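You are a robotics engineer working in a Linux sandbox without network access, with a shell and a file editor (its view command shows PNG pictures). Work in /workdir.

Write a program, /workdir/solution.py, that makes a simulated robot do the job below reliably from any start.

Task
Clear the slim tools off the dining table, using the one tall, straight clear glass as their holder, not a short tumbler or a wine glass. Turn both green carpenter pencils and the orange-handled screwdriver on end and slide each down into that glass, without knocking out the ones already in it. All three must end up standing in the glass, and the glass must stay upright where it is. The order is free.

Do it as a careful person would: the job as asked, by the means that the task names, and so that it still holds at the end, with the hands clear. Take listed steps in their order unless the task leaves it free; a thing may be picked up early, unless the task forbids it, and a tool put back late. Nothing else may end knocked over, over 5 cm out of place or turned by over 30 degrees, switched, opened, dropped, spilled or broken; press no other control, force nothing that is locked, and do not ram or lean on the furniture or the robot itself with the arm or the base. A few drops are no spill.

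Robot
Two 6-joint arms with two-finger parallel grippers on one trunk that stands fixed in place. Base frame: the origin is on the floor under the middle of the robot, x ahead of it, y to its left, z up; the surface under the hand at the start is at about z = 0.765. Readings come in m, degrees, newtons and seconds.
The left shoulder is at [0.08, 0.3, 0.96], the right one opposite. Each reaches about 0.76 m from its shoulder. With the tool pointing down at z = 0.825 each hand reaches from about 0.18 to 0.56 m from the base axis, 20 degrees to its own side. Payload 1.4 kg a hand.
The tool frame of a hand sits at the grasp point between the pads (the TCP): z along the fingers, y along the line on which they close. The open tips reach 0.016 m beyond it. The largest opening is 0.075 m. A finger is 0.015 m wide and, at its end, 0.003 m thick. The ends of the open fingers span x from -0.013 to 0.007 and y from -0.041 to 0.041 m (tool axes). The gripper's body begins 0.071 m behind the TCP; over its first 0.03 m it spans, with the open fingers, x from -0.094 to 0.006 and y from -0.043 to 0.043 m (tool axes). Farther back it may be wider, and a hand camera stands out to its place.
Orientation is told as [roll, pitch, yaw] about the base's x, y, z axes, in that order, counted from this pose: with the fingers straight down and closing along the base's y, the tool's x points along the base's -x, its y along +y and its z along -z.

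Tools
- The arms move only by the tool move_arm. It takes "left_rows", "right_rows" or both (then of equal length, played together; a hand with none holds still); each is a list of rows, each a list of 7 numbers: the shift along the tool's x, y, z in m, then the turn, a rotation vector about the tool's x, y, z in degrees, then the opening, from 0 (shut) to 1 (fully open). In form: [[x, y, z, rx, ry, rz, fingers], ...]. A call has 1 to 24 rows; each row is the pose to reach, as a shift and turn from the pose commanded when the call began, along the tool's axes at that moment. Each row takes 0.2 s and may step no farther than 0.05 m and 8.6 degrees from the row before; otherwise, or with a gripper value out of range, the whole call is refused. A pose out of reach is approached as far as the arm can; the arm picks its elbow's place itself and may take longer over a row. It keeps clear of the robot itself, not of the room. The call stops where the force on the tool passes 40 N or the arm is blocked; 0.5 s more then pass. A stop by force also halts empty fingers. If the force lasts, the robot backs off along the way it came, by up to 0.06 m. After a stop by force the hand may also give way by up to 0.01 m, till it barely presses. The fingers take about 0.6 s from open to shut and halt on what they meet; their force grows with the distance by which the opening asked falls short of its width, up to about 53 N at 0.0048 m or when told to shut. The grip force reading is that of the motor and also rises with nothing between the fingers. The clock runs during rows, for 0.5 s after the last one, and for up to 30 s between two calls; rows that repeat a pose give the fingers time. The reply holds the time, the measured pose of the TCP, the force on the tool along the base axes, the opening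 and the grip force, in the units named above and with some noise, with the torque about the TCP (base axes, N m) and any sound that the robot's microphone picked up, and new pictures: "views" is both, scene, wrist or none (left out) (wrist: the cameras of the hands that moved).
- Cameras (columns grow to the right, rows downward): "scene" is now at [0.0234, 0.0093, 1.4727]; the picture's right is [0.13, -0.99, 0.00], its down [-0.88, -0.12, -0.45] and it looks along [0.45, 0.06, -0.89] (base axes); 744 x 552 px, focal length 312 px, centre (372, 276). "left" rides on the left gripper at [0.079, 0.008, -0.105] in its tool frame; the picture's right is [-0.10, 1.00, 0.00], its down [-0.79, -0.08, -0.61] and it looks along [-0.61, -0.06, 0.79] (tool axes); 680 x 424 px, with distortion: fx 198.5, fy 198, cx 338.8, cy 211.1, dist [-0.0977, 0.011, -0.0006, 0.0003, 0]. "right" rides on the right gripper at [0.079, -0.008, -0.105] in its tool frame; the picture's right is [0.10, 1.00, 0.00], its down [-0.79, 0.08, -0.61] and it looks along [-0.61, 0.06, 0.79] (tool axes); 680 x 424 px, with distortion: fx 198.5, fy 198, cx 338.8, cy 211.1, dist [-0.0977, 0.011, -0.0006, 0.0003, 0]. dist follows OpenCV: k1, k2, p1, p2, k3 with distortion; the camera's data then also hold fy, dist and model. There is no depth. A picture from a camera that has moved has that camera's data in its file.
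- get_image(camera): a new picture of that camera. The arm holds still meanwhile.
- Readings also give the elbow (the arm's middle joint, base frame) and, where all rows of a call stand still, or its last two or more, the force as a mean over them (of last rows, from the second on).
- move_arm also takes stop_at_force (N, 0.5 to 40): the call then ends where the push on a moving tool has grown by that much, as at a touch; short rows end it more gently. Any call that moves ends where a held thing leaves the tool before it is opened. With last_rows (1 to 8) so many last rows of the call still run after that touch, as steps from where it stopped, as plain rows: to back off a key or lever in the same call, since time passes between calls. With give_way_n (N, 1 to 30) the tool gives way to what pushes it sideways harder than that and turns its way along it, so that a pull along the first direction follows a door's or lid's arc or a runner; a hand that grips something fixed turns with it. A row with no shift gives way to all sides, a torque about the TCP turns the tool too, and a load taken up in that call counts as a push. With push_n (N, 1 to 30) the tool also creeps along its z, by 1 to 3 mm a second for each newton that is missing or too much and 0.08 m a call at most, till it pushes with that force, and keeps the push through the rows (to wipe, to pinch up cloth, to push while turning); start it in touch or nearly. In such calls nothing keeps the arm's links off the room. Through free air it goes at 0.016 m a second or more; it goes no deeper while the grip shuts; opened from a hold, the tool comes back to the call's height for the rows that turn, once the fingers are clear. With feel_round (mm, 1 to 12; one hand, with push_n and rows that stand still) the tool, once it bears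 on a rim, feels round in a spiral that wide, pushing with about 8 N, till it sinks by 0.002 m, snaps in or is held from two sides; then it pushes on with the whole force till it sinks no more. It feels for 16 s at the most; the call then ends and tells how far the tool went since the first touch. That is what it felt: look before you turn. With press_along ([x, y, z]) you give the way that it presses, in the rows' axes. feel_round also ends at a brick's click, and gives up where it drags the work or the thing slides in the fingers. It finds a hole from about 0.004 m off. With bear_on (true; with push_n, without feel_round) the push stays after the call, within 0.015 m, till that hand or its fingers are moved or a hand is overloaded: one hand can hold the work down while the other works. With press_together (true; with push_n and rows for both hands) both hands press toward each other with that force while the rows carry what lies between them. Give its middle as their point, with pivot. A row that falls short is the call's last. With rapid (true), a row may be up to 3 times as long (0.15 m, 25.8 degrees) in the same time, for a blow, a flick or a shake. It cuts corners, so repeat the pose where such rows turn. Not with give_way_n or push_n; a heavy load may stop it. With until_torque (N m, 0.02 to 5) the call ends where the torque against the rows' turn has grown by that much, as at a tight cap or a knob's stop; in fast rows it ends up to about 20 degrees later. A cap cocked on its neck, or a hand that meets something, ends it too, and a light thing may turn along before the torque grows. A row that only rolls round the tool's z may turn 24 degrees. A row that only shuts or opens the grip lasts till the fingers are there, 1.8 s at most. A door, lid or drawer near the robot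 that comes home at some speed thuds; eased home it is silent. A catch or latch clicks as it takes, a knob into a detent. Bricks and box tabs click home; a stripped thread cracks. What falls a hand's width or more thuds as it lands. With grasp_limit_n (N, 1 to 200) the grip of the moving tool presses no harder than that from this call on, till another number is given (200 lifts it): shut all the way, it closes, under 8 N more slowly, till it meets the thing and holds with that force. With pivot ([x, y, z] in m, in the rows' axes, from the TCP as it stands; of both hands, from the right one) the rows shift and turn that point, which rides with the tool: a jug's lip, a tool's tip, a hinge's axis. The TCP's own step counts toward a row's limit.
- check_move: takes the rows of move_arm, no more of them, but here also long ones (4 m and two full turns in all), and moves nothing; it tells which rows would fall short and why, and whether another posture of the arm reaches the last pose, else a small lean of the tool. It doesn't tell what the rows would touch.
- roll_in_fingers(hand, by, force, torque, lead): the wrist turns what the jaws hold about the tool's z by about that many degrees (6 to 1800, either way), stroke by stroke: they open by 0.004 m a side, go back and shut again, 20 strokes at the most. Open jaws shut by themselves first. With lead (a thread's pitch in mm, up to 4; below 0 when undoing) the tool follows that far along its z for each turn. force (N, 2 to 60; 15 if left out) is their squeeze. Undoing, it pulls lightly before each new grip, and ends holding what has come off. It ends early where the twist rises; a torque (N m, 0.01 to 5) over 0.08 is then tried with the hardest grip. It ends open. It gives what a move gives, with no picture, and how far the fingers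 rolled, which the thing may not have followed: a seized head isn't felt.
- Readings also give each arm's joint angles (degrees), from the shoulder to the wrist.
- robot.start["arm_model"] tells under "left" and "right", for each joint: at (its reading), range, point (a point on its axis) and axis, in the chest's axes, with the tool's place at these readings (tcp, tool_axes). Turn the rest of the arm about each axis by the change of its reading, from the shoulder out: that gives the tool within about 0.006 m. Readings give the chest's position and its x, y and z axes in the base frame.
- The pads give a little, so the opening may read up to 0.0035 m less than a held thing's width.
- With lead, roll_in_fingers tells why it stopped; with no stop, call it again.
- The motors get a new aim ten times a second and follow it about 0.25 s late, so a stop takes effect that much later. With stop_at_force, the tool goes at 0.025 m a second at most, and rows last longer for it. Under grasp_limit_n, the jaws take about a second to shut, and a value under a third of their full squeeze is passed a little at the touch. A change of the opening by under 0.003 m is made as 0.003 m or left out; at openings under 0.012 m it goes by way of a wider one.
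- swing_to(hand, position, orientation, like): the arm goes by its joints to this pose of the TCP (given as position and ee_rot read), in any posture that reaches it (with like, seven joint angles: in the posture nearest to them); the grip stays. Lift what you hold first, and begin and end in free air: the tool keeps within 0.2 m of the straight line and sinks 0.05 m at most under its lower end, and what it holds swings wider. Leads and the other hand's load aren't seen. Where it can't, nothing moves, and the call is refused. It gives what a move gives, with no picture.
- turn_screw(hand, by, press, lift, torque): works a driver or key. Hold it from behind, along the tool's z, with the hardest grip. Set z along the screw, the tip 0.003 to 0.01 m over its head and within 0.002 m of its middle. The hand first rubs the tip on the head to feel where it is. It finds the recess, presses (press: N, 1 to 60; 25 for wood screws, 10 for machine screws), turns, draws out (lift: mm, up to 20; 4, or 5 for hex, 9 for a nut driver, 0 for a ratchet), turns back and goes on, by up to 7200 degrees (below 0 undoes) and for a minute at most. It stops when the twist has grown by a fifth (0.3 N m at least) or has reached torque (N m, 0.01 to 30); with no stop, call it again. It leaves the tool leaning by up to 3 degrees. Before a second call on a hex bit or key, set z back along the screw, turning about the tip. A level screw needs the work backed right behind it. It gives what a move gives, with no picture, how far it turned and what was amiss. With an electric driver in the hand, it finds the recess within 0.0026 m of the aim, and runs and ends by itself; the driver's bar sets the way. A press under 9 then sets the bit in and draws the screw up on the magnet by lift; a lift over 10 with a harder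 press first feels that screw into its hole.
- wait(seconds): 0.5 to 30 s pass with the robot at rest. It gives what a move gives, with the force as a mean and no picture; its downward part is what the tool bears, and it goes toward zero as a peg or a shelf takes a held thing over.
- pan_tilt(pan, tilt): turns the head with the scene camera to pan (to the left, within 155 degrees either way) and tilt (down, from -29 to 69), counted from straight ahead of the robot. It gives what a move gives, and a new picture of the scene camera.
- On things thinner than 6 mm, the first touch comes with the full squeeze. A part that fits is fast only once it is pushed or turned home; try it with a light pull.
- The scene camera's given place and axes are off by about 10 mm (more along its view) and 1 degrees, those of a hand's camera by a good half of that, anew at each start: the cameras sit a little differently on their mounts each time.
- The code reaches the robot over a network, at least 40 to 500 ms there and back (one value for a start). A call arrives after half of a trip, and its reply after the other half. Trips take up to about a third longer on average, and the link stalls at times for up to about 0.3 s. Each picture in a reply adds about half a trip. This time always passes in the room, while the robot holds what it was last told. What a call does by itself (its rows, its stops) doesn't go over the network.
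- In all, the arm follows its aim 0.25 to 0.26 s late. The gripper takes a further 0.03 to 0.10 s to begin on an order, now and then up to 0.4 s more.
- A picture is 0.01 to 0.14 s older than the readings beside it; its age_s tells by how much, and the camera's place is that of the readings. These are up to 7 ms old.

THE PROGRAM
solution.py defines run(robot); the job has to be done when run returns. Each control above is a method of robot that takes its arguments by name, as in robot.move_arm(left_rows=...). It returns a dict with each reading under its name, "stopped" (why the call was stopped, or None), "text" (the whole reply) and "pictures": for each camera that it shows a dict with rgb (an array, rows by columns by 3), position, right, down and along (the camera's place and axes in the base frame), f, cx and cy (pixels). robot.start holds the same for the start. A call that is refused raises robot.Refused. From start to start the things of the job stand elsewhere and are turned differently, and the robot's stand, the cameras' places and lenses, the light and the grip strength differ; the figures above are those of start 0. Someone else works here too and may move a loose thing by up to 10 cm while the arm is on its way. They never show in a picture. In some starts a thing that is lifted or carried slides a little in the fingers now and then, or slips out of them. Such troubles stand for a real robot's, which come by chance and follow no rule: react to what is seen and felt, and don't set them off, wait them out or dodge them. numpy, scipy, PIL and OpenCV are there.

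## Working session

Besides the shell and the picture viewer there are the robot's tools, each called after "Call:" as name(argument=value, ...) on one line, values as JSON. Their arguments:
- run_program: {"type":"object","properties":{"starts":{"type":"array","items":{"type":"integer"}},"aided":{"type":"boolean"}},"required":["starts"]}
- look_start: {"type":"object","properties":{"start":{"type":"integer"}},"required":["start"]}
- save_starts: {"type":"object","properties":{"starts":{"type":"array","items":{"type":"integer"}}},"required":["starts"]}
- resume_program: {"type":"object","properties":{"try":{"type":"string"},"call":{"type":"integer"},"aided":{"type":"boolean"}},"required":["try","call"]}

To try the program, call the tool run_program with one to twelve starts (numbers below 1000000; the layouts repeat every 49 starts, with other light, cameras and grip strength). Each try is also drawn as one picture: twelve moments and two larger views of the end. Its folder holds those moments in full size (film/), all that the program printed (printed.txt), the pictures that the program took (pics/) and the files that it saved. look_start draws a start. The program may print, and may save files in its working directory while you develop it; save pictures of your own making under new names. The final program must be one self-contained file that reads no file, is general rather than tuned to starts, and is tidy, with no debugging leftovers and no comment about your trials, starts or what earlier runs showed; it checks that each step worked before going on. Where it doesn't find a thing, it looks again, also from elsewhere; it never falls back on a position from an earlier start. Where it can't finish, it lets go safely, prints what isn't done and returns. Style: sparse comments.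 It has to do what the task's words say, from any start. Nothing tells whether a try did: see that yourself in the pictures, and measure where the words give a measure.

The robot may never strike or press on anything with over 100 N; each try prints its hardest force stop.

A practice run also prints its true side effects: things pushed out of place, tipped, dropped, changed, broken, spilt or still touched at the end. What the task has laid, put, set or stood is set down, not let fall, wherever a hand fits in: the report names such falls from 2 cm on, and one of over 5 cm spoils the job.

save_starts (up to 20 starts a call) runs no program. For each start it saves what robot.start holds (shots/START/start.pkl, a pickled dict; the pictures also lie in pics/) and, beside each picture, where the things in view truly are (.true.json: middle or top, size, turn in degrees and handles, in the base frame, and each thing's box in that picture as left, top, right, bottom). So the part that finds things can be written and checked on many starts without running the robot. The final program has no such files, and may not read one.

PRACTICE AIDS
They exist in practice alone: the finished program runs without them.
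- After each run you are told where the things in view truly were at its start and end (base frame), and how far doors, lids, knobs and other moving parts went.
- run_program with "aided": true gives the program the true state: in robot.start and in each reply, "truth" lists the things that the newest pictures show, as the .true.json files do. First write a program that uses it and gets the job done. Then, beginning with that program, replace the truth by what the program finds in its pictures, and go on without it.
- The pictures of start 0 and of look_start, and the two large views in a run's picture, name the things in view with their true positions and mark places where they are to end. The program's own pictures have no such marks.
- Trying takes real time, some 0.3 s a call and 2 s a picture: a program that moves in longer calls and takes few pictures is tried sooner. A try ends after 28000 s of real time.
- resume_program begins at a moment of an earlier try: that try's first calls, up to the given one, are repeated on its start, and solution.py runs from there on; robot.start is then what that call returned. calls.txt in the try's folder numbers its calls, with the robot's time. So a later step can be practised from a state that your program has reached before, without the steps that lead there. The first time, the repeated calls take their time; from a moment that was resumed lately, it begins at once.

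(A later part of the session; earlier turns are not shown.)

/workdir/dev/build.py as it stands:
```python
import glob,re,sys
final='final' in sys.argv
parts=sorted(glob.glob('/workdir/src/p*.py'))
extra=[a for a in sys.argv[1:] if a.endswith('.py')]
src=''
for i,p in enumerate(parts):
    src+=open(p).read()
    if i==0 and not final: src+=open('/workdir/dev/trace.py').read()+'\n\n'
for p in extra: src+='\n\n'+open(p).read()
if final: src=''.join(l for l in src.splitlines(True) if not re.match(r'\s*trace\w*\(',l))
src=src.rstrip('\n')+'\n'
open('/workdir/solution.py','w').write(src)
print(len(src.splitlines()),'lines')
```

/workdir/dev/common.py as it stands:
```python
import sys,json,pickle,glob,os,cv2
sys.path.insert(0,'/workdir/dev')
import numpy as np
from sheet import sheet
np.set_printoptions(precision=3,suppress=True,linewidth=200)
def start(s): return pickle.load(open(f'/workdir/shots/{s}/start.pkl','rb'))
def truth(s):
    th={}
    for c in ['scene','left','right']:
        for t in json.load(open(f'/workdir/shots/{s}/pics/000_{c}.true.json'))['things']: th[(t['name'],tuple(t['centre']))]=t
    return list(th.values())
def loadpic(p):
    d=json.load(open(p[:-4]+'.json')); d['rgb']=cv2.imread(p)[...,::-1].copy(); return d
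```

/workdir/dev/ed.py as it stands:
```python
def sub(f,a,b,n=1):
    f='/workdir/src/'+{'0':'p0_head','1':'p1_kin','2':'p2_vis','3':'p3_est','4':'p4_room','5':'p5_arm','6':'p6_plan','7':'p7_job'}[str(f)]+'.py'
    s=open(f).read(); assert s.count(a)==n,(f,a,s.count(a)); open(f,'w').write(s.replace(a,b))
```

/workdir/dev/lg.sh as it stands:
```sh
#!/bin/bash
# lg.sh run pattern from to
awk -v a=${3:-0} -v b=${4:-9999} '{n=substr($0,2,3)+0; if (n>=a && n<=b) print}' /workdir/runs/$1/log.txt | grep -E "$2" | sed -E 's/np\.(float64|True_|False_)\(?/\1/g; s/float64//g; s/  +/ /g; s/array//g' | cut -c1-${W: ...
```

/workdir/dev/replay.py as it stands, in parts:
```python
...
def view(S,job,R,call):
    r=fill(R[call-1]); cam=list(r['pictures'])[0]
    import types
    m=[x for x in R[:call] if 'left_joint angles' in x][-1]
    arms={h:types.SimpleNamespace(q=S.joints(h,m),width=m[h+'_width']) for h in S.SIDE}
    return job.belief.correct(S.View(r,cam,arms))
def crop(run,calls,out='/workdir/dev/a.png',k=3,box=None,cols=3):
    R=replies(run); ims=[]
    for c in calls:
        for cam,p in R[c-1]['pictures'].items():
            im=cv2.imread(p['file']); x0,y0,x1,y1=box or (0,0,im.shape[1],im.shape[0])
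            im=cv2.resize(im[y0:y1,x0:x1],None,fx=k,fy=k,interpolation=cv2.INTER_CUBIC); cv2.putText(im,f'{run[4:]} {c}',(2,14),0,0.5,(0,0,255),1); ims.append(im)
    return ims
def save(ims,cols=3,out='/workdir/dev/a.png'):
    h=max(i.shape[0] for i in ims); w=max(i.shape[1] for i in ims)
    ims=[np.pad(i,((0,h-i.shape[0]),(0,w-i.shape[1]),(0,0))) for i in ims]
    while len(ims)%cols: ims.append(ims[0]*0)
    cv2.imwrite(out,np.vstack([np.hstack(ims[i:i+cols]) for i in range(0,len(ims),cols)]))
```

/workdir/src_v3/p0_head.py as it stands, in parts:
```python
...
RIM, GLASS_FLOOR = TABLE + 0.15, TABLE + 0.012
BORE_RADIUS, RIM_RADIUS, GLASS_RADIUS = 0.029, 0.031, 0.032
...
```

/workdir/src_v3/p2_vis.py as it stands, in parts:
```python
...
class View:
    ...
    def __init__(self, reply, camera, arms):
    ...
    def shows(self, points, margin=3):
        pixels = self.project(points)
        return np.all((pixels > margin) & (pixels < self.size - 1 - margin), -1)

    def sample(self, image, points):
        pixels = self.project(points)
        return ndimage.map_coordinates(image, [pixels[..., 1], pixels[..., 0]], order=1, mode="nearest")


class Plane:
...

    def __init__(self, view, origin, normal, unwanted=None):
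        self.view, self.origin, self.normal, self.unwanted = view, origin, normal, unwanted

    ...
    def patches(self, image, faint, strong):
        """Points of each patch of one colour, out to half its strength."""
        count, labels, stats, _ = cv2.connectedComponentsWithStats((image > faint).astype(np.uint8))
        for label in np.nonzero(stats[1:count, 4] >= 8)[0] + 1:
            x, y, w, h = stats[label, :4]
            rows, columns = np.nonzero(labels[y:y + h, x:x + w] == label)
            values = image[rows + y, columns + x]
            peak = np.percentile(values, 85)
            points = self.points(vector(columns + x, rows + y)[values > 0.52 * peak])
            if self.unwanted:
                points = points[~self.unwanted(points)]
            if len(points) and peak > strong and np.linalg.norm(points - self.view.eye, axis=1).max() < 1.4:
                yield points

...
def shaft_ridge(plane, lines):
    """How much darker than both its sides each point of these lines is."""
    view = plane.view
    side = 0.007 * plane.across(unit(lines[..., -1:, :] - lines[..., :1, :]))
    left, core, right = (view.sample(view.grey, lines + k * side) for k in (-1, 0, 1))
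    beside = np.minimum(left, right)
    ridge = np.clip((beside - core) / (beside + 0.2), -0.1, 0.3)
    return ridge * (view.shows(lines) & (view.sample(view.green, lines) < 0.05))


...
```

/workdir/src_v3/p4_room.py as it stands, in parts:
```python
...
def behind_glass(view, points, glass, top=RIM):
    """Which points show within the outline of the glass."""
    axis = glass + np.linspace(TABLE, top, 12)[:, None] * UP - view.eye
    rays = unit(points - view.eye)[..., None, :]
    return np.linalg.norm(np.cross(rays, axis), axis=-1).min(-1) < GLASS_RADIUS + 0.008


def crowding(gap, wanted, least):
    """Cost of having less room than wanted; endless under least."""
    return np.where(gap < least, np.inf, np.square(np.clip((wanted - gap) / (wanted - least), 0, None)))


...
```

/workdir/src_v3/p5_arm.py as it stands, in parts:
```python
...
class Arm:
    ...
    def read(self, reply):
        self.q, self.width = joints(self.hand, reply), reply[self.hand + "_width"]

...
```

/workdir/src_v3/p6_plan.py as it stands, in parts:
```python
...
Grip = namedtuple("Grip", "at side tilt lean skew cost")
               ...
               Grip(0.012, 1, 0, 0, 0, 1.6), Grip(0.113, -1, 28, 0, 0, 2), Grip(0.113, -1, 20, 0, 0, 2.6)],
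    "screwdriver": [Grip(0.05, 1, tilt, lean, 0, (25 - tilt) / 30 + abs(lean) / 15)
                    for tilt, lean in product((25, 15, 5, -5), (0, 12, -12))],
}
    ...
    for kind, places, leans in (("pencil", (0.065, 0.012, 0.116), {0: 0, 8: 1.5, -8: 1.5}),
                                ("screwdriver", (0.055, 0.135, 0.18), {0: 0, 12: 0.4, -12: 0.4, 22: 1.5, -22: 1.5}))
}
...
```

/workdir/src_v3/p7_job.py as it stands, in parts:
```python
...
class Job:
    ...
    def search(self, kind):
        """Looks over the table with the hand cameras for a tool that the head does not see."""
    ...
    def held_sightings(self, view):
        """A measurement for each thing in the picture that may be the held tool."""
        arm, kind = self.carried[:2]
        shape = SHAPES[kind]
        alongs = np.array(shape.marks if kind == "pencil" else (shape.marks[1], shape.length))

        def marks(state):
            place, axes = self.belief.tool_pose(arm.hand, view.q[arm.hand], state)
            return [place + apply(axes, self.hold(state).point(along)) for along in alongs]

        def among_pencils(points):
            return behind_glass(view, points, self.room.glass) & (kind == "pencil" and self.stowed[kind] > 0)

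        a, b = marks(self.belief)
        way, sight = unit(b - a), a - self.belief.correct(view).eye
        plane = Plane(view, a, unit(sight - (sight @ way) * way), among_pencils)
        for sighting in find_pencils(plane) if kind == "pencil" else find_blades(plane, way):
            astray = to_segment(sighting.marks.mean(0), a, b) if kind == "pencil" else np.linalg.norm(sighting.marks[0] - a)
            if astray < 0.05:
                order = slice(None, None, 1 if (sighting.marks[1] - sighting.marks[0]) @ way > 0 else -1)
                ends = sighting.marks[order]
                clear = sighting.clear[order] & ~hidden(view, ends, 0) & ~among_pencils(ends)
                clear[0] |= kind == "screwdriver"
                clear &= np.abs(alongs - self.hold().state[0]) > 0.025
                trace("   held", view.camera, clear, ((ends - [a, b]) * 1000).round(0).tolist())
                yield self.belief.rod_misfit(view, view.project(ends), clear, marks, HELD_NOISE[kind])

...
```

```bash
cd /workdir/dev; export OMP_NUM_THREADS=1; cat ed.py; python3 - <<'EOF'
from ed import sub
sub(6,'''[Grip(0.05, 1, tilt, lean, 0, (25 - tilt) / 30 + abs(lean) / 15)
                    for tilt, lean in product((25, 15, 5, -5), (0, 12, -12))]''','''[Grip(0.05, 1, tilt, lean, 0, (25 - tilt) / 30 + lean ** 2 / 40)
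                    for tilt, lean in product((25, 15, 5, -5), (0, 6, -6, 12, -12))]''')
sub(6,'{0: 0, 12: 0.4, -12: 0.4, 22: 1.5, -22: 1.5}','{0: 0, 10: 1.5, -10: 1.5, 22: 4, -22: 4}')
sub(2,'''    return ridge * (view.shows(lines) & (view.sample(view.green, lines) < 0.05))
''','''    return ridge * (view.shows(lines) & (view.sample(view.green, lines) < 0.05) & ~plane.unwanted(lines))
''')
sub(2,'''    def __init__(self, view, origin, normal, unwanted=None):''','''    def __init__(self, view, origin, normal, unwanted=lambda points: np.zeros(points.shape[:-1], bool)):''')
sub(2,'''            if self.unwanted:
                points = points[~self.unwanted(points)]
''','''            points = points[~self.unwanted(points)]
''')
sub(4,'''def crowding(''','''def on_rim(view, points, glass):
    """Which points show on the rim of the glass."""
    rays = points - view.eye
    over = view.eye + rays * (RIM - view.eye[2]) / np.minimum(rays[..., 2:], -1e-6)
    return np.abs(np.linalg.norm((over - glass)[..., :2], axis=-1) - RIM_RADIUS) < 0.004


def crowding(''')
sub(7,'''        def among_pencils(points):
            return behind_glass(view, points, self.room.glass) & (kind == "pencil" and self.stowed[kind] > 0)
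''','''        def mistakable(points):
            if kind == "screwdriver":
                return on_rim(view, points, self.room.glass)
            return behind_glass(view, points, self.room.glass) & (self.stowed[kind] > 0)
''')
sub(7,'* way), among_pencils)','* way), mistakable)')
sub(7,'& ~among_pencils(ends)','& ~mistakable(ends)')
EOF
python3 build.py; (python3 t10.py | sed 's/.*| s/s/' > /tmp/plan_new.txt) ; paste /tmp/plan_old.txt /tmp/plan_new.txt | cat -n | awk '{ if ($3>2.0 || $8!=0) print }'
```

```text
def sub(f,a,b,n=1):
    f='/workdir/src/'+{'0':'p0_head','1':'p1_kin','2':'p2_vis','3':'p3_est','4':'p4_room','5':'p5_arm','6':'p6_plan','7':'p7_job'}[str(f)]+'.py'
    s=open(f).read(); assert s.count(a)==n,(f,a,s.count(a)); open(f,'w').write(s.replace(a,b))
1748 lines
     1	s  3.1 l 0.055 -1   0 0 0 RELAY 8.5s	s  3.1 l 0.055 -1   0 0 0 RELAY 10.4s
     2	s  2.9 l 0.050 +1  -5 -12 0       9.4s	s  3.0 r 0.055 -1   0 0 0 RELAY 18.2s
     3	s  2.7 l 0.055 -1   0 0 0 RELAY 18.1s	s  2.7 l 0.055 -1   0 0 0 RELAY 20.9s
     5	s  2.9 l 0.055 +1 -20 0 0 RELAY 13.0s	s  2.9 l 0.055 +1 -20 0 0 RELAY 12.8s
     6	s  3.2 l 0.055 -1   0 0 0 RELAY 9.3s	s  3.2 l 0.055 -1   0 0 0 RELAY 7.5s
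     8	s  4.3 r 0.050 +1   5 0 0       5.6s	s  4.3 r 0.050 +1   5 0 0       4.3s
     9	s  4.2 l 0.050 +1   5 -12 0       6.1s	s  3.0 l 0.055 -1  20 0 0 RELAY 9.9s
    11	s  3.7 l 0.050 +1   5 12 0       0.9s	s  3.0 l 0.055 -1  20 0 0 RELAY 9.8s
    12	s  3.7 l 0.050 +1   5 12 0       0.8s	s  5.3 l 0.135 +1 -20 0 0 RELAY 9.3s
    15	s  3.1 l 0.055 -1   0 -12 0 RELAY 13.0s	s  4.3 l 0.055 -1   0 -10 0 RELAY 15.4s
    16	s  1.1 l 0.050 +1  25 -12 0       0.9s	s  1.1 l 0.050 +1   5 0 0       1.2s
    19	s  2.1 l 0.050 +1   5 -12 0       10.2s	s  2.8 l 0.050 +1  -5 -6 0       10.8s
    20	s  2.8 l 0.055 -1   0 0 0 RELAY 9.6s	s  2.8 l 0.055 -1   0 0 0 RELAY 11.1s
    25	s  6.8 l 0.135 +1 -45 0 0 RELAY 7.4s	s  6.8 l 0.135 +1 -45 0 0 RELAY 10.6s
    26	s  3.4 l 0.050 +1  -5 12 0       5.2s	s  3.6 l 0.050 +1  -5 6 0       6.8s
    27	s  4.0 r 0.050 +1  15 -12 0       5.3s	s  2.7 l 0.055 -1   0 0 0 RELAY 17.8s
    28	s  3.7 r 0.055 +1 -20 0 0 RELAY 6.6s	s  3.7 r 0.055 +1 -20 0 0 RELAY 11.0s
    30	s  4.0 l 0.055 +1 -35 0 0 RELAY 7.0s	s  4.0 l 0.055 +1 -35 0 0 RELAY 11.5s
    32	s  2.7 l 0.055 -1   0 0 0 RELAY 7.7s	s  2.7 l 0.055 -1   0 0 0 RELAY 10.4s
    33	s  2.1 l 0.050 +1  -5 0 0       3.7s	s  2.1 l 0.050 +1  -5 0 0       5.5s
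    34	s  3.0 l 0.055 -1  20 0 0 RELAY 12.3s	s  3.0 l 0.055 -1  20 0 0 RELAY 17.8s
    37	s  4.0 l 0.055 -1   0 0 0 RELAY 15.6s	s  4.0 l 0.055 -1   0 0 0 RELAY 18.8s
    39	s  1.6 l 0.050 +1  15 -12 0       5.1s	s  4.4 l 0.050 +1  15 -12 0       6.3s
```

```bash
cd /workdir/dev; export OMP_NUM_THREADS=1; timeout 560 python3 t22.py 026_start82 025_start61 026_start72 026_start79 026_start71 2>&1 | cut -c1-200
```

```text
start82 278 rel err [ 5.  1. -3.] hold [43.7 -7.4 -1.8 32.2  0.8] old [43.7 -7.4 -1.8 32.2 0.8] ['scene [ True  True]', 'left [ True False]', 'left [ True False]']
start82 282 rel err [ 1. -3. -4.] hold [44.1 -5.3 -1.3 30.9 -0.4] old [44.6 -8.1 -1.2 31.9 -0.2] ['scene [ True False]', 'left [ True False]', 'left [ True  True]']
start82 291 rel err [ 3. -3. -1.] hold [45.2 -3.7  2.4 30.5 -1.7] old [44.4 -8.3 0.7 43.2 -1.7] ['left [ True False]']
start82 297 rel err [ 3.  1. -0.] hold [45.4 -8.6 -0.5 32.4 -0.3] old [44.8 -7.9 2. 34.2 -1. ] ['scene [ True  True]', 'left [ True False]']
start82 301 rel err [ 3. -0. -2.] hold [44.5 -8.  -2.8 33.4  2.3] old [43.2 -3. 0.8 31. -0.9] ['scene [ True False]', 'left [ True False]']
start82 310 rel err [-1. -3. -1.] hold [45.3 -7.2 -1.7 31.9  0.8] old [44.3 -3.1 0.9 31.3 -0.9] ['left [ True False]']
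start61 156 rel err [-5.  2. -4.] hold [48.8 -7.2  2.9 24.9 -1.8] old [48.8 -7.2 2.7 25. -1.4] ['scene [ True  True]', 'left [ True False]']
start61 160 rel err [ 4. -1. -5.] hold [48.9 -8.3  0.5 33.8 -0.1] old [48.8 -6.5 2.1 32.5 -0.9] ['scene [ True  True]', 'left [ True False]']
start61 165 rel err [ 3. -2. -3.] hold [48.9 -5.1  1.2 30.9 -1.4] old [48.8 -4.8 1.7 30.6 -1. ] ['scene [ True  True]', 'left [ True False]']
start61 169 rel err [ 1. -2. -4.] hold [49.2 -6.   2.7 29.  -2.3] old [49.5 -5.8 2.7 29.6 -2. ] ['scene [ True False]', 'left [ True False]']
start61 178 rel err [ 3. -1. -3.] hold [47.7 -6.2  3.4 30.4 -2.3] old [48. -6. 3.3 30.5 -2.2] ['scene [ True False]', 'left [ True False]']
start72 219 rel err [ 13.  -5. -11.] hold [45.4 -4.7  1.  20.8  0.3] old [45.3 -4.2 0.9 20.8 0.3] ['scene [ True False]', 'left [ True False]']
start72 223 rel err [ 13.  -5. -13.] hold [47.1 -5.3  0.9 21.9  1.3] old [47.1 -4.8 0.9 21.5 1.1] ['scene [ True  True]', 'left [ True False]', 'left [ True False]']
start72 233 rel err [ 12.  -4. -12.] hold [47.3 -6.2  1.7 22.6  1.1] old [47.3 -5.8 1.7 22.4 1.2] ['scene [ True  True]', 'left [ True False]']
start79 144 rel err [-1. -1.  4.] hold [43.6 -6.4  0.3 30.9  0.8] old [43.6 -6.4 0.3 30.9 0.8] ['scene [ True  True]', 'left [ True False]']
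start79 148 rel err [-0.  1.  3.] hold [42.9 -6.5  2.3 30.   0.1] old [43.2 -6.4 2.2 30.2 0.2] ['scene [ True False]', 'left [ True False]']
start79 158 rel err [1. 0. 2.] hold [42.4 -6.3  2.3 29.7  0.1] old [42.5 -7.2 2.8 31. -0.3] ['scene [ True False]', 'left [ True False]']
start71 184 rel err [ 3. -5.  0.] hold [45.6 -7.7  1.4 29.2 -0.5] old [45.6 -7.7 1.4 29.2 -0.5] ['scene [ True  True]', 'left [ True False]']
start71 188 rel err [ 2. -4. -1.] hold [46.4 -8.6 -2.1 29.8  2. ] old [46.3 -8.5 -2.1 29.9 2. ] ['scene [ True  True]', 'left [ True False]']
start71 192 rel err [ 3. -3. -3.] hold [46.6 -9.9  0.2 30.5  0.5] old [46.8 -9.8 0.2 30.8 0.5] ['scene [ True False]', 'left [ True False]']
start71 201 rel err [ 4. -2. -3.] hold [46.  -9.9  1.4 29.6 -1. ] old [ 46.6 -11.5 0.3 31.1 0.8] ['scene [ True False]', 'left [ True False]']
```

```bash
cd /workdir; W=200 dev/lg.sh 026_start72 "." 190 250 | grep -v -E "route|lying|blade" | head -110
```

```text
[190 482.4] move r [ 0.477 -0.22 1.149] lag [ 1.2 0.9 -2.8] q [ 21. 4. -13. 52. -14. -50.] w 0.075 F [0.4, 0.7, -1.5] 
[191 487.4] move r [ 0.301 -0.301 1.386] lag [ 0.4 -1. 0.9] q [ -0. -40. -0. 25. 0. 0.] w 0.075 F [0.6, -4.0, 3.2] 
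[194 495.0] rim scene 0.7209 [-1.3 -0. 0. ] 0.3526
[194 495.0] look scene {'screwdriver 3', 'glass'} | screwdriver 3: [-2. 1.] -0d | glass [-7. 2.]
[194 495.0] rim scene 0.7578 [-1.3 -0. 0. ] 0.3396
[194 495.0] look scene {'screwdriver 3', 'glass'} | screwdriver 3: [-2. 1.] -0d | glass [-7. 2.]
[194 495.0] rim scene 0.7128 [-0. 1.2 0. ] 0.5212
[194 495.0] look scene {'screwdriver 3', 'glass'} | screwdriver 3: [-2. 1.] -0d | glass [-7. 3.]
[194 495.0] PLAN screwdriver 3 Plan(cost=0.9950707513591193), hand='left', grip=Grip(at=0.05, side=1, tilt=15, lean=0, skew=0, cost=0.3333333333333333), target=None)
[195 502.0] move l [0.426 0.167 1.134] lag [2. 2.1 5.4] q [-10. -3. -5. 52. -14. -43.] w 0.075 F [-0.5, 1.3, 1.3] 
[196 506.6] move l [0.342 0.117 1.003] lag [1.8 1.6 2.6] q [-12. 10. 8. 74. -29. -96.] w 0.075 F [0.0, 1.3, 1.4] 
[198 509.7] fingertip -1 0.9923
[198 509.7] look left {'screwdriver 3'} | screwdriver 3: [-2. 0.] -0d | glass [-7. 2.]
[199 514.7] move l [ 0.486 -0.142 1.017] lag [-0.8 2.4 2.8] q [ -34. 50. -43. 46. -33. -111.] w 0.075 F [-10.0, 6.7, -3.5] 
[201 517.7] fingertip 1 1.2258
[201 517.7] fingertip -1 0.1325
[201 517.7] rim left 0.8061 [ 2.5 -6.3 0. ] 2.4054
[201 517.7] look left {'screwdriver 3', 'glass'} | screwdriver 3: [-2. 0.] -0d | glass [-7. 2.]
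[201 517.7] PLAN screwdriver 3 Plan(cost=1.0002208920651599), hand='left', grip=Grip(at=0.05, side=1, tilt=15, lean=0, skew=0, cost=0.3333333333333333), target=None)
[202 524.7] move l [ 0.393 -0.049 1.026] lag [ 1.3 -0.5 -4.8] q [-39. 18. -8. 39. -12. -39.] w 0.061 F [5.1, -3.4, -0.6] 
[203 529.2] move l [0.378 0.067 0.975] lag [ 0.6 -0.7 -1.7] q [-43. 3. 19. 32. 7. 37.] w 0.061 F [2.5, -2.6, 2.1] 
[204 533.6] move l [0.36 0.122 0.84 ] lag [ 1.9 -0.8 2.3] q [-45. 20. 30. 36. 16. 101.] w 0.061 F [0.7, 1.0, 1.0] 
[206 536.8] look left {'screwdriver 3'} | screwdriver 3: [-4. 1.] -0d | glass [-8. 4.]
[207 539.7] move l [0.365 0.114 0.804] lag [3.7 0.1 3.2] q [-45. 25. 32. 27. 15. 101.] w 0.061 F [0.8, 0.6, 1.6] 
[209 542.7] look left {'screwdriver 3'} | screwdriver 3: [-4. 1.] -0d | glass [-8. 4.]
[210 545.3] move l [0.359 0.114 0.786] lag [ 1.7 -0.4 3. ] q [-46. 28. 33. 24. 15. 100.] w 0.061 F [-0.7, 1.5, 1.8] 
[210 545.3] touch 0.0 0.1482
[211 546.6] move l [0.36 0.114 0.786] lag [ 0.9 -1.5 5.2] q [-46. 28. 33. 24. 15. 100.] w 0.061 F [-0.7, -0.8, 4.3] 
[211 546.6] touch 0.003 2.6525
[212 548.3] move l [0.36 0.115 0.786] lag [ 1.1 -0.1 8.3] q [-46. 28. 33. 24. 15. 100.] w 0.061 F [-0.5, -0.9, 7.0] 
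[212 548.3] touch 0.006 5.3292
[213 550.1] move l [0.359 0.117 0.785] lag [0.3 1.8 8. ] q [-46. 28. 33. 24. 16. 100.] w 0.0328 F [-2.2, -0.2, 6.2] 
[213 550.1] hold [47.9 -6.9 0. 15. 0. ] mid err [-7. 4. -0.] true tilt 1 yaw 32.0 mine tilt 0 yaw 34 [0.519, -0.189, 0.84] 0
[214 552.1] move l [0.356 0.119 0.843] lag [-3.9 3.3 -8.5] q [-46. 19. 29. 38. 16. 100.] w 0.0326 F [-0.7, 0.1, -3.6] 
[214 552.1] heading -60.0 0.6515
[215 556.5] move l [0.38 0.022 0.96 ] lag [ -5. 3.3 -11.7] q [-45. 7. 19. 28. -2. 55.] w 0.0326 F [2.5, -2.6, -1.8] 
[216 560.3] move l [ 0.471 -0.142 1.121] lag [-3.2 1.1 -6.7] q [-43. 25. -16. 4. -17. 3.] w 0.0326 F [-6.3, 4.9, -4.1] 
[219 563.3] rim scene 0.6491 [-1.3 -0. 0. ] 0.3531
[219 563.3] held scene [ True False] [[-3.0, -10.0, -9.0], [-3.0, -13.0, 31.0]]
[219 563.3] held left [ True False] [[3.0, 1.0, -0.0], [3.0, 0.0, 48.0]]
[219 563.3] fit line [2.9)]
[219 563.3] fit line [2.5)]
[219 563.3] fit marks 1.7
[219 563.3] fit marks 1.2
[219 563.3] hold [45.3 -4.2 0.9 20.8 0.3] mid err [ 6. -1. -11.] true tilt 91 yaw -17.0 mine tilt 86 yaw -71 [0.519, -0.189, 0.84] 0
[219 563.3] look both (True, True) | glass [-8. 5.]
[219 563.3] heading -52.5 2.3492
[219 563.3] entry [-13. -10.] [-8. -6.] 1.8684
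[220 570.0] move l [ 0.503 -0.191 1.133] lag [-1. 2.9 -3.8] q [-46. 47. -56. 26. -8. -1.] w 0.0326 F [-5.2, 6.9, -4.8] 
[223 573.0] rim scene 0.7129 [-1.3 -0. 0. ] 0.3535
[223 573.0] held scene [ True True] [[1.0, 2.0, 1.0], [1.0, 2.0, 6.0]]
[223 573.0] held left [ True False] [[20.0, 13.0, -30.0], [-10.0, -6.0, 39.0]]
[223 573.0] held left [ True False] [[0.0, 0.0, 4.0], [3.0, 3.0, 40.0]]
[223 573.0] fit line [0.7)]
[223 573.0] fit line [410.1), 0.3)]
[223 573.0] fit marks 0.4
[223 573.0] fit marks 0.4
[223 573.0] hold [47.1 -4.8 0.9 21.5 1.1] mid err [ 5. -0. -13.] true tilt 88 yaw 155.0 mine tilt 88 yaw -110 [0.519, -0.189, 0.84] 0
[223 573.0] look both (True, True) | glass [-8. 5.]
[224 577.0] move l [ 0.502 -0.194 1.109] lag [ 2.1 0.5 -17.7] q [-46. 46. -51. 23. -8. -2.] w 0.0326 F [4.6, -5.0, 2.1] 
[225 578.8] move l [ 0.502 -0.193 1.098] lag [ 0.9 -0.6 -21.8] q [-46. 44. -46. 20. -8. -2.] w 0.0326 F [6.7, -6.3, 2.1] 
[225 578.8] down 0.917 -4.0996
[225 578.8] hold [47.1 -4.8 0.9 21.5 1.1] mid err [ 5. 1. -11.] true tilt 86 yaw 154.0 mine tilt 87 yaw -158 [0.519, -0.189, 0.84] 0
[226 580.6] move l [ 0.501 -0.192 1.091] lag [ 0.4 0.4 -21.6] q [-46. 42. -40. 15. -8. -2.] w 0.0326 F [5.9, -5.6, 1.1] 
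[226 580.6] down 0.905 0.2479
[226 580.6] hold [47.1 -4.8 0.9 21.5 1.1] mid err [ 5. 0. -11.] true tilt 87 yaw 157.0 mine tilt 87 yaw -142 [0.519, -0.189, 0.84] 0
[227 582.3] move l [ 0.501 -0.192 1.078] lag [ 1.2 1.8 -22.3] q [-46. 42. -35. 11. -7. -2.] w 0.0326 F [1.2, 0.8, -2.2] 
[227 582.3] down 0.893 -0.6209
[227 582.3] hold [47.1 -4.8 0.9 21.5 1.1] mid err [ 5. 0. -11.] true tilt 87 yaw 162.0 mine tilt 87 yaw -137 [0.519, -0.189, 0.84] 0
[228 583.8] move l [ 0.501 -0.194 1.073] lag [ 2.1 2.5 -14.9] q [-46. 42. -34. 9. -8. -2.] w 0.0326 F [4.5, -5.0, 1.9] 
[228 583.8] down 0.881 6.4244
[229 585.2] move l [ 0.5 -0.194 1.068] lag [ 1.3 1.7 -13.8] q [-46. 42. -33. 8. -8. -2.] w 0.0326 F [1.0, -1.6, 0.3] 
[229 585.2] down again 0.881 0.9684
[229 585.2] hold [47.1 -4.8 0.9 21.5 1.1] mid err [ 4. 0. -11.] true tilt 87 yaw 160.0 mine tilt 87 yaw -139 [0.519, -0.189, 0.84] 0
[230 586.8] move l [ 0.5 -0.194 1.049] lag [ 0.8 1.5 -20.3] q [-46. 42. -29. 6. -7. -2.] w 0.0325 F [5.9, -5.4, 0.5] 
[230 586.8] down 0.869 -5.4937
[230 586.8] hold [47.1 -4.8 0.9 21.5 1.1] mid err [ 4. 1. -12.] true tilt 86 yaw 155.0 mine tilt 87 yaw -153 [0.519, -0.189, 0.84] 0
[233 589.8] rim scene 0.6671 [-1.3 -0. 0. ] 0.3539
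[233 589.8] held scene [ True True] [[1.0, 2.0, -5.0], [-0.0, -1.0, -1.0]]
[233 589.8] held left [ True False] [[2.0, 1.0, 2.0], [3.0, 2.0, 38.0]]
[233 589.8] fit line [1.3)]
[233 589.8] fit line [1.0)]
[233 589.8] fit marks 0.6
[233 589.8] fit marks 0.3
[233 589.8] hold [47.3 -5.8 1.7 22.4 1.2] mid err [ 5. 1. -12.] true tilt 86 yaw 155.0 mine tilt 87 yaw -134 [0.519, -0.189, 0.84] 0
[233 589.8] look both (True, True) | glass [-8. 5.]
[234 593.6] move l [ 0.498 -0.197 1.053] lag [-2.7 3.5 -5.5] q [-46. 42. -30. 6. -8. -2.] w 0.0325 F [-4.2, 6.3, -2.1] 
[234 593.6] down 0.857 9.3244
[235 595.3] move l [ 0.501 -0.195 1.041] lag [-3.2 1.6 -1.2] q [-46. 42. -29. 5. -8. -2.] w 0.0325 F [-3.0, 3.5, -1.0] 
[235 595.3] down again 0.857 -2.7041
[235 595.3] hold [47.3 -5.8 1.7 22.4 1.2] mid err [ 6. 3. -14.] true tilt 86 yaw 152.0 mine tilt 87 yaw -142 [0.519, -0.189, 0.84] 0
[236 596.7] move l [ 0.498 -0.198 1.034] lag [-2. 2.8 0.4] q [-47. 42. -28. 4. -8. -2.] w 0.0325 F [0.7, 0.3, 0.9] 
[236 596.7] down 0.845 1.6357
[236 596.7] hold [47.3 -5.8 1.7 22.4 1.2] mid err [ 3. 1. -15.] true tilt 86 yaw 153.0 mine tilt 87 yaw -150 [0.519, -0.189, 0.84] 0
[237 598.3] move l [ 0.499 -0.197 1.013] lag [-2.8 3.2 -6.2] q [-47. 43. -24. -1. -7. -2.] w 0.0325 F [-1.4, 1.5, 0.0] 
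[237 598.3] down 0.833 -6.4655
[237 598.3] hold [47.3 -5.8 1.7 22.4 1.2] mid err [ 4. 1. -14.] true tilt 85 yaw 156.0 mine tilt 87 yaw -150 [0.519, -0.189, 0.84] 0
[238 599.8] move l [ 0.499 -0.199 1.016] lag [-1.2 3.7 1.6] q [-47. 43. -23. -2. -8. -2.] w 0.0325 F [0.8, 0.3, 0.8] 
[238 599.8] down 0.821 7.7945
[239 601.3] move l [ 0.499 -0.199 1.007] lag [-2. 2.6 0.5] q [-47. 43. -23. -2. -7. -2.] w 0.0325 F [0.1, 0.4, 0.9] 
[239 601.3] down again 0.821 -1.1834
[239 601.3] hold [47.3 -5.8 1.7 22.4 1.2] mid err [ 4. 1. -14.] true tilt 86 yaw 156.0 mine tilt 87 yaw -144 [0.519, -0.189, 0.84] 0
[240 602.8] move l [ 0.498 -0.199 0.997] lag [-1.3 2.5 1. ] q [-47. 43. -20. -5. -7. -2.] w 0.0325 F [1.1, -0.3, 0.8] 
[240 602.8] down 0.809 0.5169
[240 602.8] hold [47.3 -5.8 1.7 22.4 1.2] mid err [ 3. 1. -14.] true tilt 86 yaw 157.0 mine tilt 87 yaw -139 [0.519, -0.189, 0.84] 0
[241 604.2] move l [ 0.5 -0.2 0.984] lag [-0.6 1.5 1.4] q [-47. 44. -19. -7. -7. -2.] w 0.0325 F [-2.1, 2.0, 0.7] 
[241 604.2] down 0.797 0.2308
[241 604.2] hold [47.3 -5.8 1.7 22.4 1.2] mid err [ 3. 1. -15.] true tilt 86 yaw 158.0 mine tilt 87 yaw -136 [0.519, -0.189, 0.84] 0
[242 605.7] move l [ 0.5 -0.2 0.98] lag [1.9 1.2 9.7] q [-47. 44. -17. -10. -7. -2.] w 0.0325 F [0.0, 0.8, 1.9] 
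[242 605.7] down 0.785 8.0871
```

```bash
cd /workdir; cat dev/trace.py; cat > dev/relerr.py <<'EOF'
import glob,re,sys,numpy as np
rows=[]
for d in sorted(sum((glob.glob('/workdir/runs/%s_*'%a) for a in sys.argv[1:]),[])):
    L=open(d+'/log.txt').read().splitlines()
    kind=None; ent=None; rimhand=0
    for i,l in enumerate(L):
        m=re.search(r"PLAN (\w+)",l)
        if m: kind=m.group(1); rimhand=0; ent=None
        if re.search(r'rim (left|right)',l) and kind and ' heading ' in ''.join(L[max(0,i-30):i]): rimhand+=1
        if ' entry ' in l: ent=l
        if ent and 'look both' in l:
            g=re.search(r'glass \[([^\]]*)\]',l); h=re.search(r'mid err \[([^\]]*)\]',L[i-1])
            if g and h:
                e=np.array(h.group(1).split(),float)-np.r_[np.array(g.group(1).split(),float),0]
                rows.append((d[-11:],l[1:4],kind,e,rimhand))
            ent=None
for k in ('pencil','screwdriver'):
    R=[r for r in rows if r[2]==k]; E=np.array([r[3] for r in R]); n=np.hypot(E[:,0],E[:,1])
    print(k,len(R),'mean',E.mean(0).round(1),'sd',E.std(0).round(1),'rim by hand',np.mean([r[4]>0 for r in R]).round(2),'pct',np.percentile(n,[50,90,100]).round(1))
    for j in np.argsort(-n)[:10]: print('  ',R[j])
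EOF
python3 dev/relerr.py 023 024 025 026
```

```text
import pickle as _pickle, time as _time
_T = dict(log=open("log.txt", "w"), truth=None, time=0.0, calls=0, t0=_time.process_time())
np.set_printoptions(precision=4, suppress=True, linewidth=200)
def trace(*a):
    print(f"[{_T['calls']:3d} {_T['time']:6.1f}]", *[round(float(x), 4) if isinstance(x, (float, np.floating)) else x for x in a], file=_T["log"], flush=True)
def trace_note(reply):
    _T["time"] = reply.get("time", _T["time"]); _T["calls"] += 1
    if "truth" in reply: _T["truth"] = reply["truth"]
    with open("replies.pkl", "ab") as f:
        _pickle.dump({k: (v if k != "pictures" else {c: {a: b for a, b in d.items() if a != "rgb"} for c, d in v.items()}) for k, v in reply.items()}, f)
def trace_reply(arm, reply, aim):
    trace_note(reply)
    q = joints(arm.hand, reply); p = forward(arm.hand, q)[0]
    trace("   move", arm.hand[0], p.round(3), "lag", ((p - forward(arm.hand, aim)[0]) * 1000).round(1), "q", np.degrees(q).round(0), "w", reply[arm.hand + "_width"], "F", reply[arm.hand + "_force"], reply["stopped"] or "", ("SOUND " + str(reply.get("sound"))) if reply.get("sound") else "")
def trace_true(name):
    out = []
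    for t in _T["truth"] or []:
        if name in t["name"]: out.append(t)
    return out
def _true_line(t, kind):
    import math
    y, p = math.radians(t["yaw"]), math.radians(t.get("tilt", 0) or 0)
    return np.array(t["centre"]), np.array([math.cos(y), math.sin(y), 0])
def trace_belief(job, what, seen):
    out = []
    for tool in job.tools:
        butt, way = tool.line(job.belief); mid = butt + way * tool.shape.length / 2
        ts = trace_true(tool.kind)
        if ts:
            t = min(ts, key=lambda t: np.linalg.norm(np.array(t["centre"]) - mid)); c, w = _true_line(t, tool.kind)
            out.append(f"{tool.name}: {((mid - c)[:2] * 1000).round(0)} {np.degrees(np.arctan2(np.cross(w, way)[2], w @ way)):.0f}d")
        else: out.append(f"{tool.name}: at {mid[:2].round(3)}")
    if job.room.glass is not None:
        ts = trace_true("tall glass")
        out.append(f"glass {((job.belief['glass'] - ts[0]['centre'][:2]) * 1000).round(0)}" if ts else f"glass at {job.belief['glass'].round(3)}")
    trace("  look", what, seen, "|", " | ".join(out))
def trace_hold(job):
    arm, kind = job.carried[:2]
    hold = job.hold(); p, R = job.pose(arm); mid = p + R @ hold.point(hold.shape.length / 2); way = R @ hold.way
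    ts = trace_true(kind); s = ""
    if ts:
        t = min(ts, key=lambda t: np.linalg.norm(np.array(t["centre"]) - mid))
        s = f"mid err {((mid - t['centre']) * 1000).round(0)} true tilt {t.get('tilt')} yaw {t['yaw']} mine tilt {np.degrees(np.arcsin(abs(way[2]))):.0f} yaw {np.degrees(np.arctan2(way[1], way[0])):.0f}"
    g = trace_true("tall glass")
    trace("   hold", (hold.state * [1000, 1000, 1000, 57.3, 57.3]).round(1), s, *((g[0]["centre"], g[0].get("tilt")) if g else ()))
def trace_room(job):
    r = job.room
    img = np.zeros(r.inland.shape + (3,), np.uint8); img[r.inland > 0] = 110; img[~r.seen] //= 2
    for (f, _), c in zip(r.prisms[::-1], ((255, 200, 0), (0, 255, 255), (0, 0, 255))): img[f == 0] = c
    for a, b, _ in r.rods.values():
        cv2.line(img, *[tuple(((p[:2] - r.CORNER) / r.CELL)[::-1].astype(int).tolist()) for p in (a, b)], (0, 255, 0), 2)
    if r.glass is not None: cv2.circle(img, tuple(((r.glass[:2] - r.CORNER) / r.CELL)[::-1].astype(int).tolist()), 6, (255, 255, 255), 1)
    cv2.imwrite(f"room_{_T['calls']:03d}.png", img[::-1, ::-1])
pencil 99 mean [-0.3 -1.2 -3. ] sd [2.1 1.  3.5] rim by hand 0.75 pct [2.  3.6 8.1]
   ('026_start82', ' 74', 'pencil', array([-8., -1.,  7.]), 1)
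   ('026_start74', ' 61', 'pencil', array([  6.,  -3., -12.]), 0)
   ('026_start77', '113', 'pencil', array([-4., -4.,  4.]), 1)
   ('023_start31', ' 96', 'pencil', array([ 5.,  1., -9.]), 0)
   ('026_start78', ' 71', 'pencil', array([-5.,  1., -3.]), 1)
   ('023_start36', '173', 'pencil', array([-5., -1., -1.]), 0)
   ('026_start74', '113', 'pencil', array([ 4., -2., -8.]), 1)
   ('023_start39', '123', 'pencil', array([-4., -1., -3.]), 0)
   ('026_start78', '127', 'pencil', array([-4.,  0., -5.]), 1)
   ('026_start75', ' 38', 'pencil', array([-3., -2., -3.]), 1)
screwdriver 55 mean [ 2.6 -2.1 -2.6] sd [3.4 2.9 3.2] rim by hand 0.18 pct [ 4.5  8.9 13.9]
   ('026_start72', '223', 'screwdriver', array([ 13.,  -5., -13.]), 0)
   ('025_start62', '178', 'screwdriver', array([10., -4., -6.]), 0)
   ('023_start36', '258', 'screwdriver', array([-5., -9.,  0.]), 0)
   ('023_start30', '153', 'screwdriver', array([ 6., -7., -4.]), 1)
   ('024_start52', '146', 'screwdriver', array([ 9.,  0., -4.]), 0)
   ('023_start34', '153', 'screwdriver', array([  4.,  -8., -10.]), 0)
   ('023_start39', '181', 'screwdriver', array([ 4., -8., -6.]), 0)
   ('024_start51', '316', 'screwdriver', array([ 7.,  2., -5.]), 0)
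   ('025_start67', '206', 'screwdriver', array([ 7., -2., -7.]), 0)
   ('023_start25', '178', 'screwdriver', array([ 4., -6., -4.]), 0)
```

```bash
cd /workdir/dev; cat replay.py; export OMP_NUM_THREADS=1; python3 - <<'EOF'
from replay import *
import re
ims=[]
for run in ['026_start72','025_start62','023_start36','024_start52','023_start34']:
    log=open(f'/workdir/runs/{run}/log.txt').read()
    looks=[int(x) for x in re.findall(r'\[\s*(\d+)[^\]]*\]\s+look both',log)][-3:]
    ims+=crop(run,looks,k=1.5,box=(140,0,540,200))
save(ims,3)
EOF
```

```text
# replay a run's recorded replies through a solution; stop when trace call number `upto` has been served and the next is asked
import os,sys,glob,pickle,importlib.util,numpy as np,cv2
os.makedirs('/tmp/rp',exist_ok=True); os.chdir('/tmp/rp')
class Stop(BaseException): pass
def load(path):
    spec=importlib.util.spec_from_file_location('sol',path); m=importlib.util.module_from_spec(spec); spec.loader.exec_module(m); return m
def replies(run):
    d='/workdir/runs/'+run; R=[]
    with open(d+'/replies.pkl','rb') as f:
        while True:
            try: R.append(pickle.load(f))
            except EOFError: break
    files=sorted(p for p in glob.glob(d+'/pics/*.png') if not os.path.basename(p).startswith('000'))
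    k=0
    for i,r in enumerate(R):
        for c,p in (r.get('pictures') or {}).items():
            if i==0: p['file']=f'{d}/pics/000_{c}.png'
            else: p['file']=files[k]; k+=1; assert c in p['file'],(c,p['file'])
    return R
def fill(r):
    for p in (r.get('pictures') or {}).values():
        if 'rgb' not in p: p['rgb']=cv2.imread(p['file'])[...,::-1].copy()
    return r
class Robot:
    class Refused(Exception): pass
    def __init__(s,R,upto): s.R,s.n,s.upto=R,1,upto; s.start=fill(R[0])
    def _next(s,**k):
        if s.n>=s.upto or s.n>=len(s.R): raise Stop
        s.n+=1; return fill(s.R[s.n-1])
    move_arm=get_image=pan_tilt=wait=swing_to=_next
def replay(run,upto,path=None,log=False):
    S=load(path or f'/workdir/runs/{run}/solution.py'); R=replies(run); rob=Robot(R,upto)
    S._T['log']=sys.stdout if log else open(os.devnull,'w'); S.trace_room=lambda j:None
    if os.path.exists('replies.pkl'): os.remove('replies.pkl')
    S.trace_note(rob.start); job=S.Job(rob)
    try: job.work()
    except Stop: pass
    return S,job,R
def view(S,job,R,call):
    r=fill(R[call-1]); cam=list(r['pictures'])[0]
    import types
    m=[x for x in R[:call] if 'left_joint angles' in x][-1]
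    arms={h:types.SimpleNamespace(q=S.joints(h,m),width=m[h+'_width']) for h in S.SIDE}
    return job.belief.correct(S.View(r,cam,arms))
def crop(run,calls,out='/workdir/dev/a.png',k=3,box=None,cols=3):
    R=replies(run); ims=[]
    for c in calls:
        for cam,p in R[c-1]['pictures'].items():
            im=cv2.imread(p['file']); x0,y0,x1,y1=box or (0,0,im.shape[1],im.shape[0])
            im=cv2.resize(im[y0:y1,x0:x1],None,fx=k,fy=k,interpolation=cv2.INTER_CUBIC); cv2.putText(im,f'{run[4:]} {c}',(2,14),0,0.5,(0,0,255),1); ims.append(im)
    return ims
def save(ims,cols=3,out='/workdir/dev/a.png'):
    h=max(i.shape[0] for i in ims); w=max(i.shape[1] for i in ims)
    ims=[np.pad(i,((0,h-i.shape[0]),(0,w-i.shape[1]),(0,0))) for i in ims]
    while len(ims)%cols: ims.append(ims[0]*0)
    cv2.imwrite(out,np.vstack([np.hstack(ims[i:i+cols]) for i in range(0,len(ims),cols)]))
```

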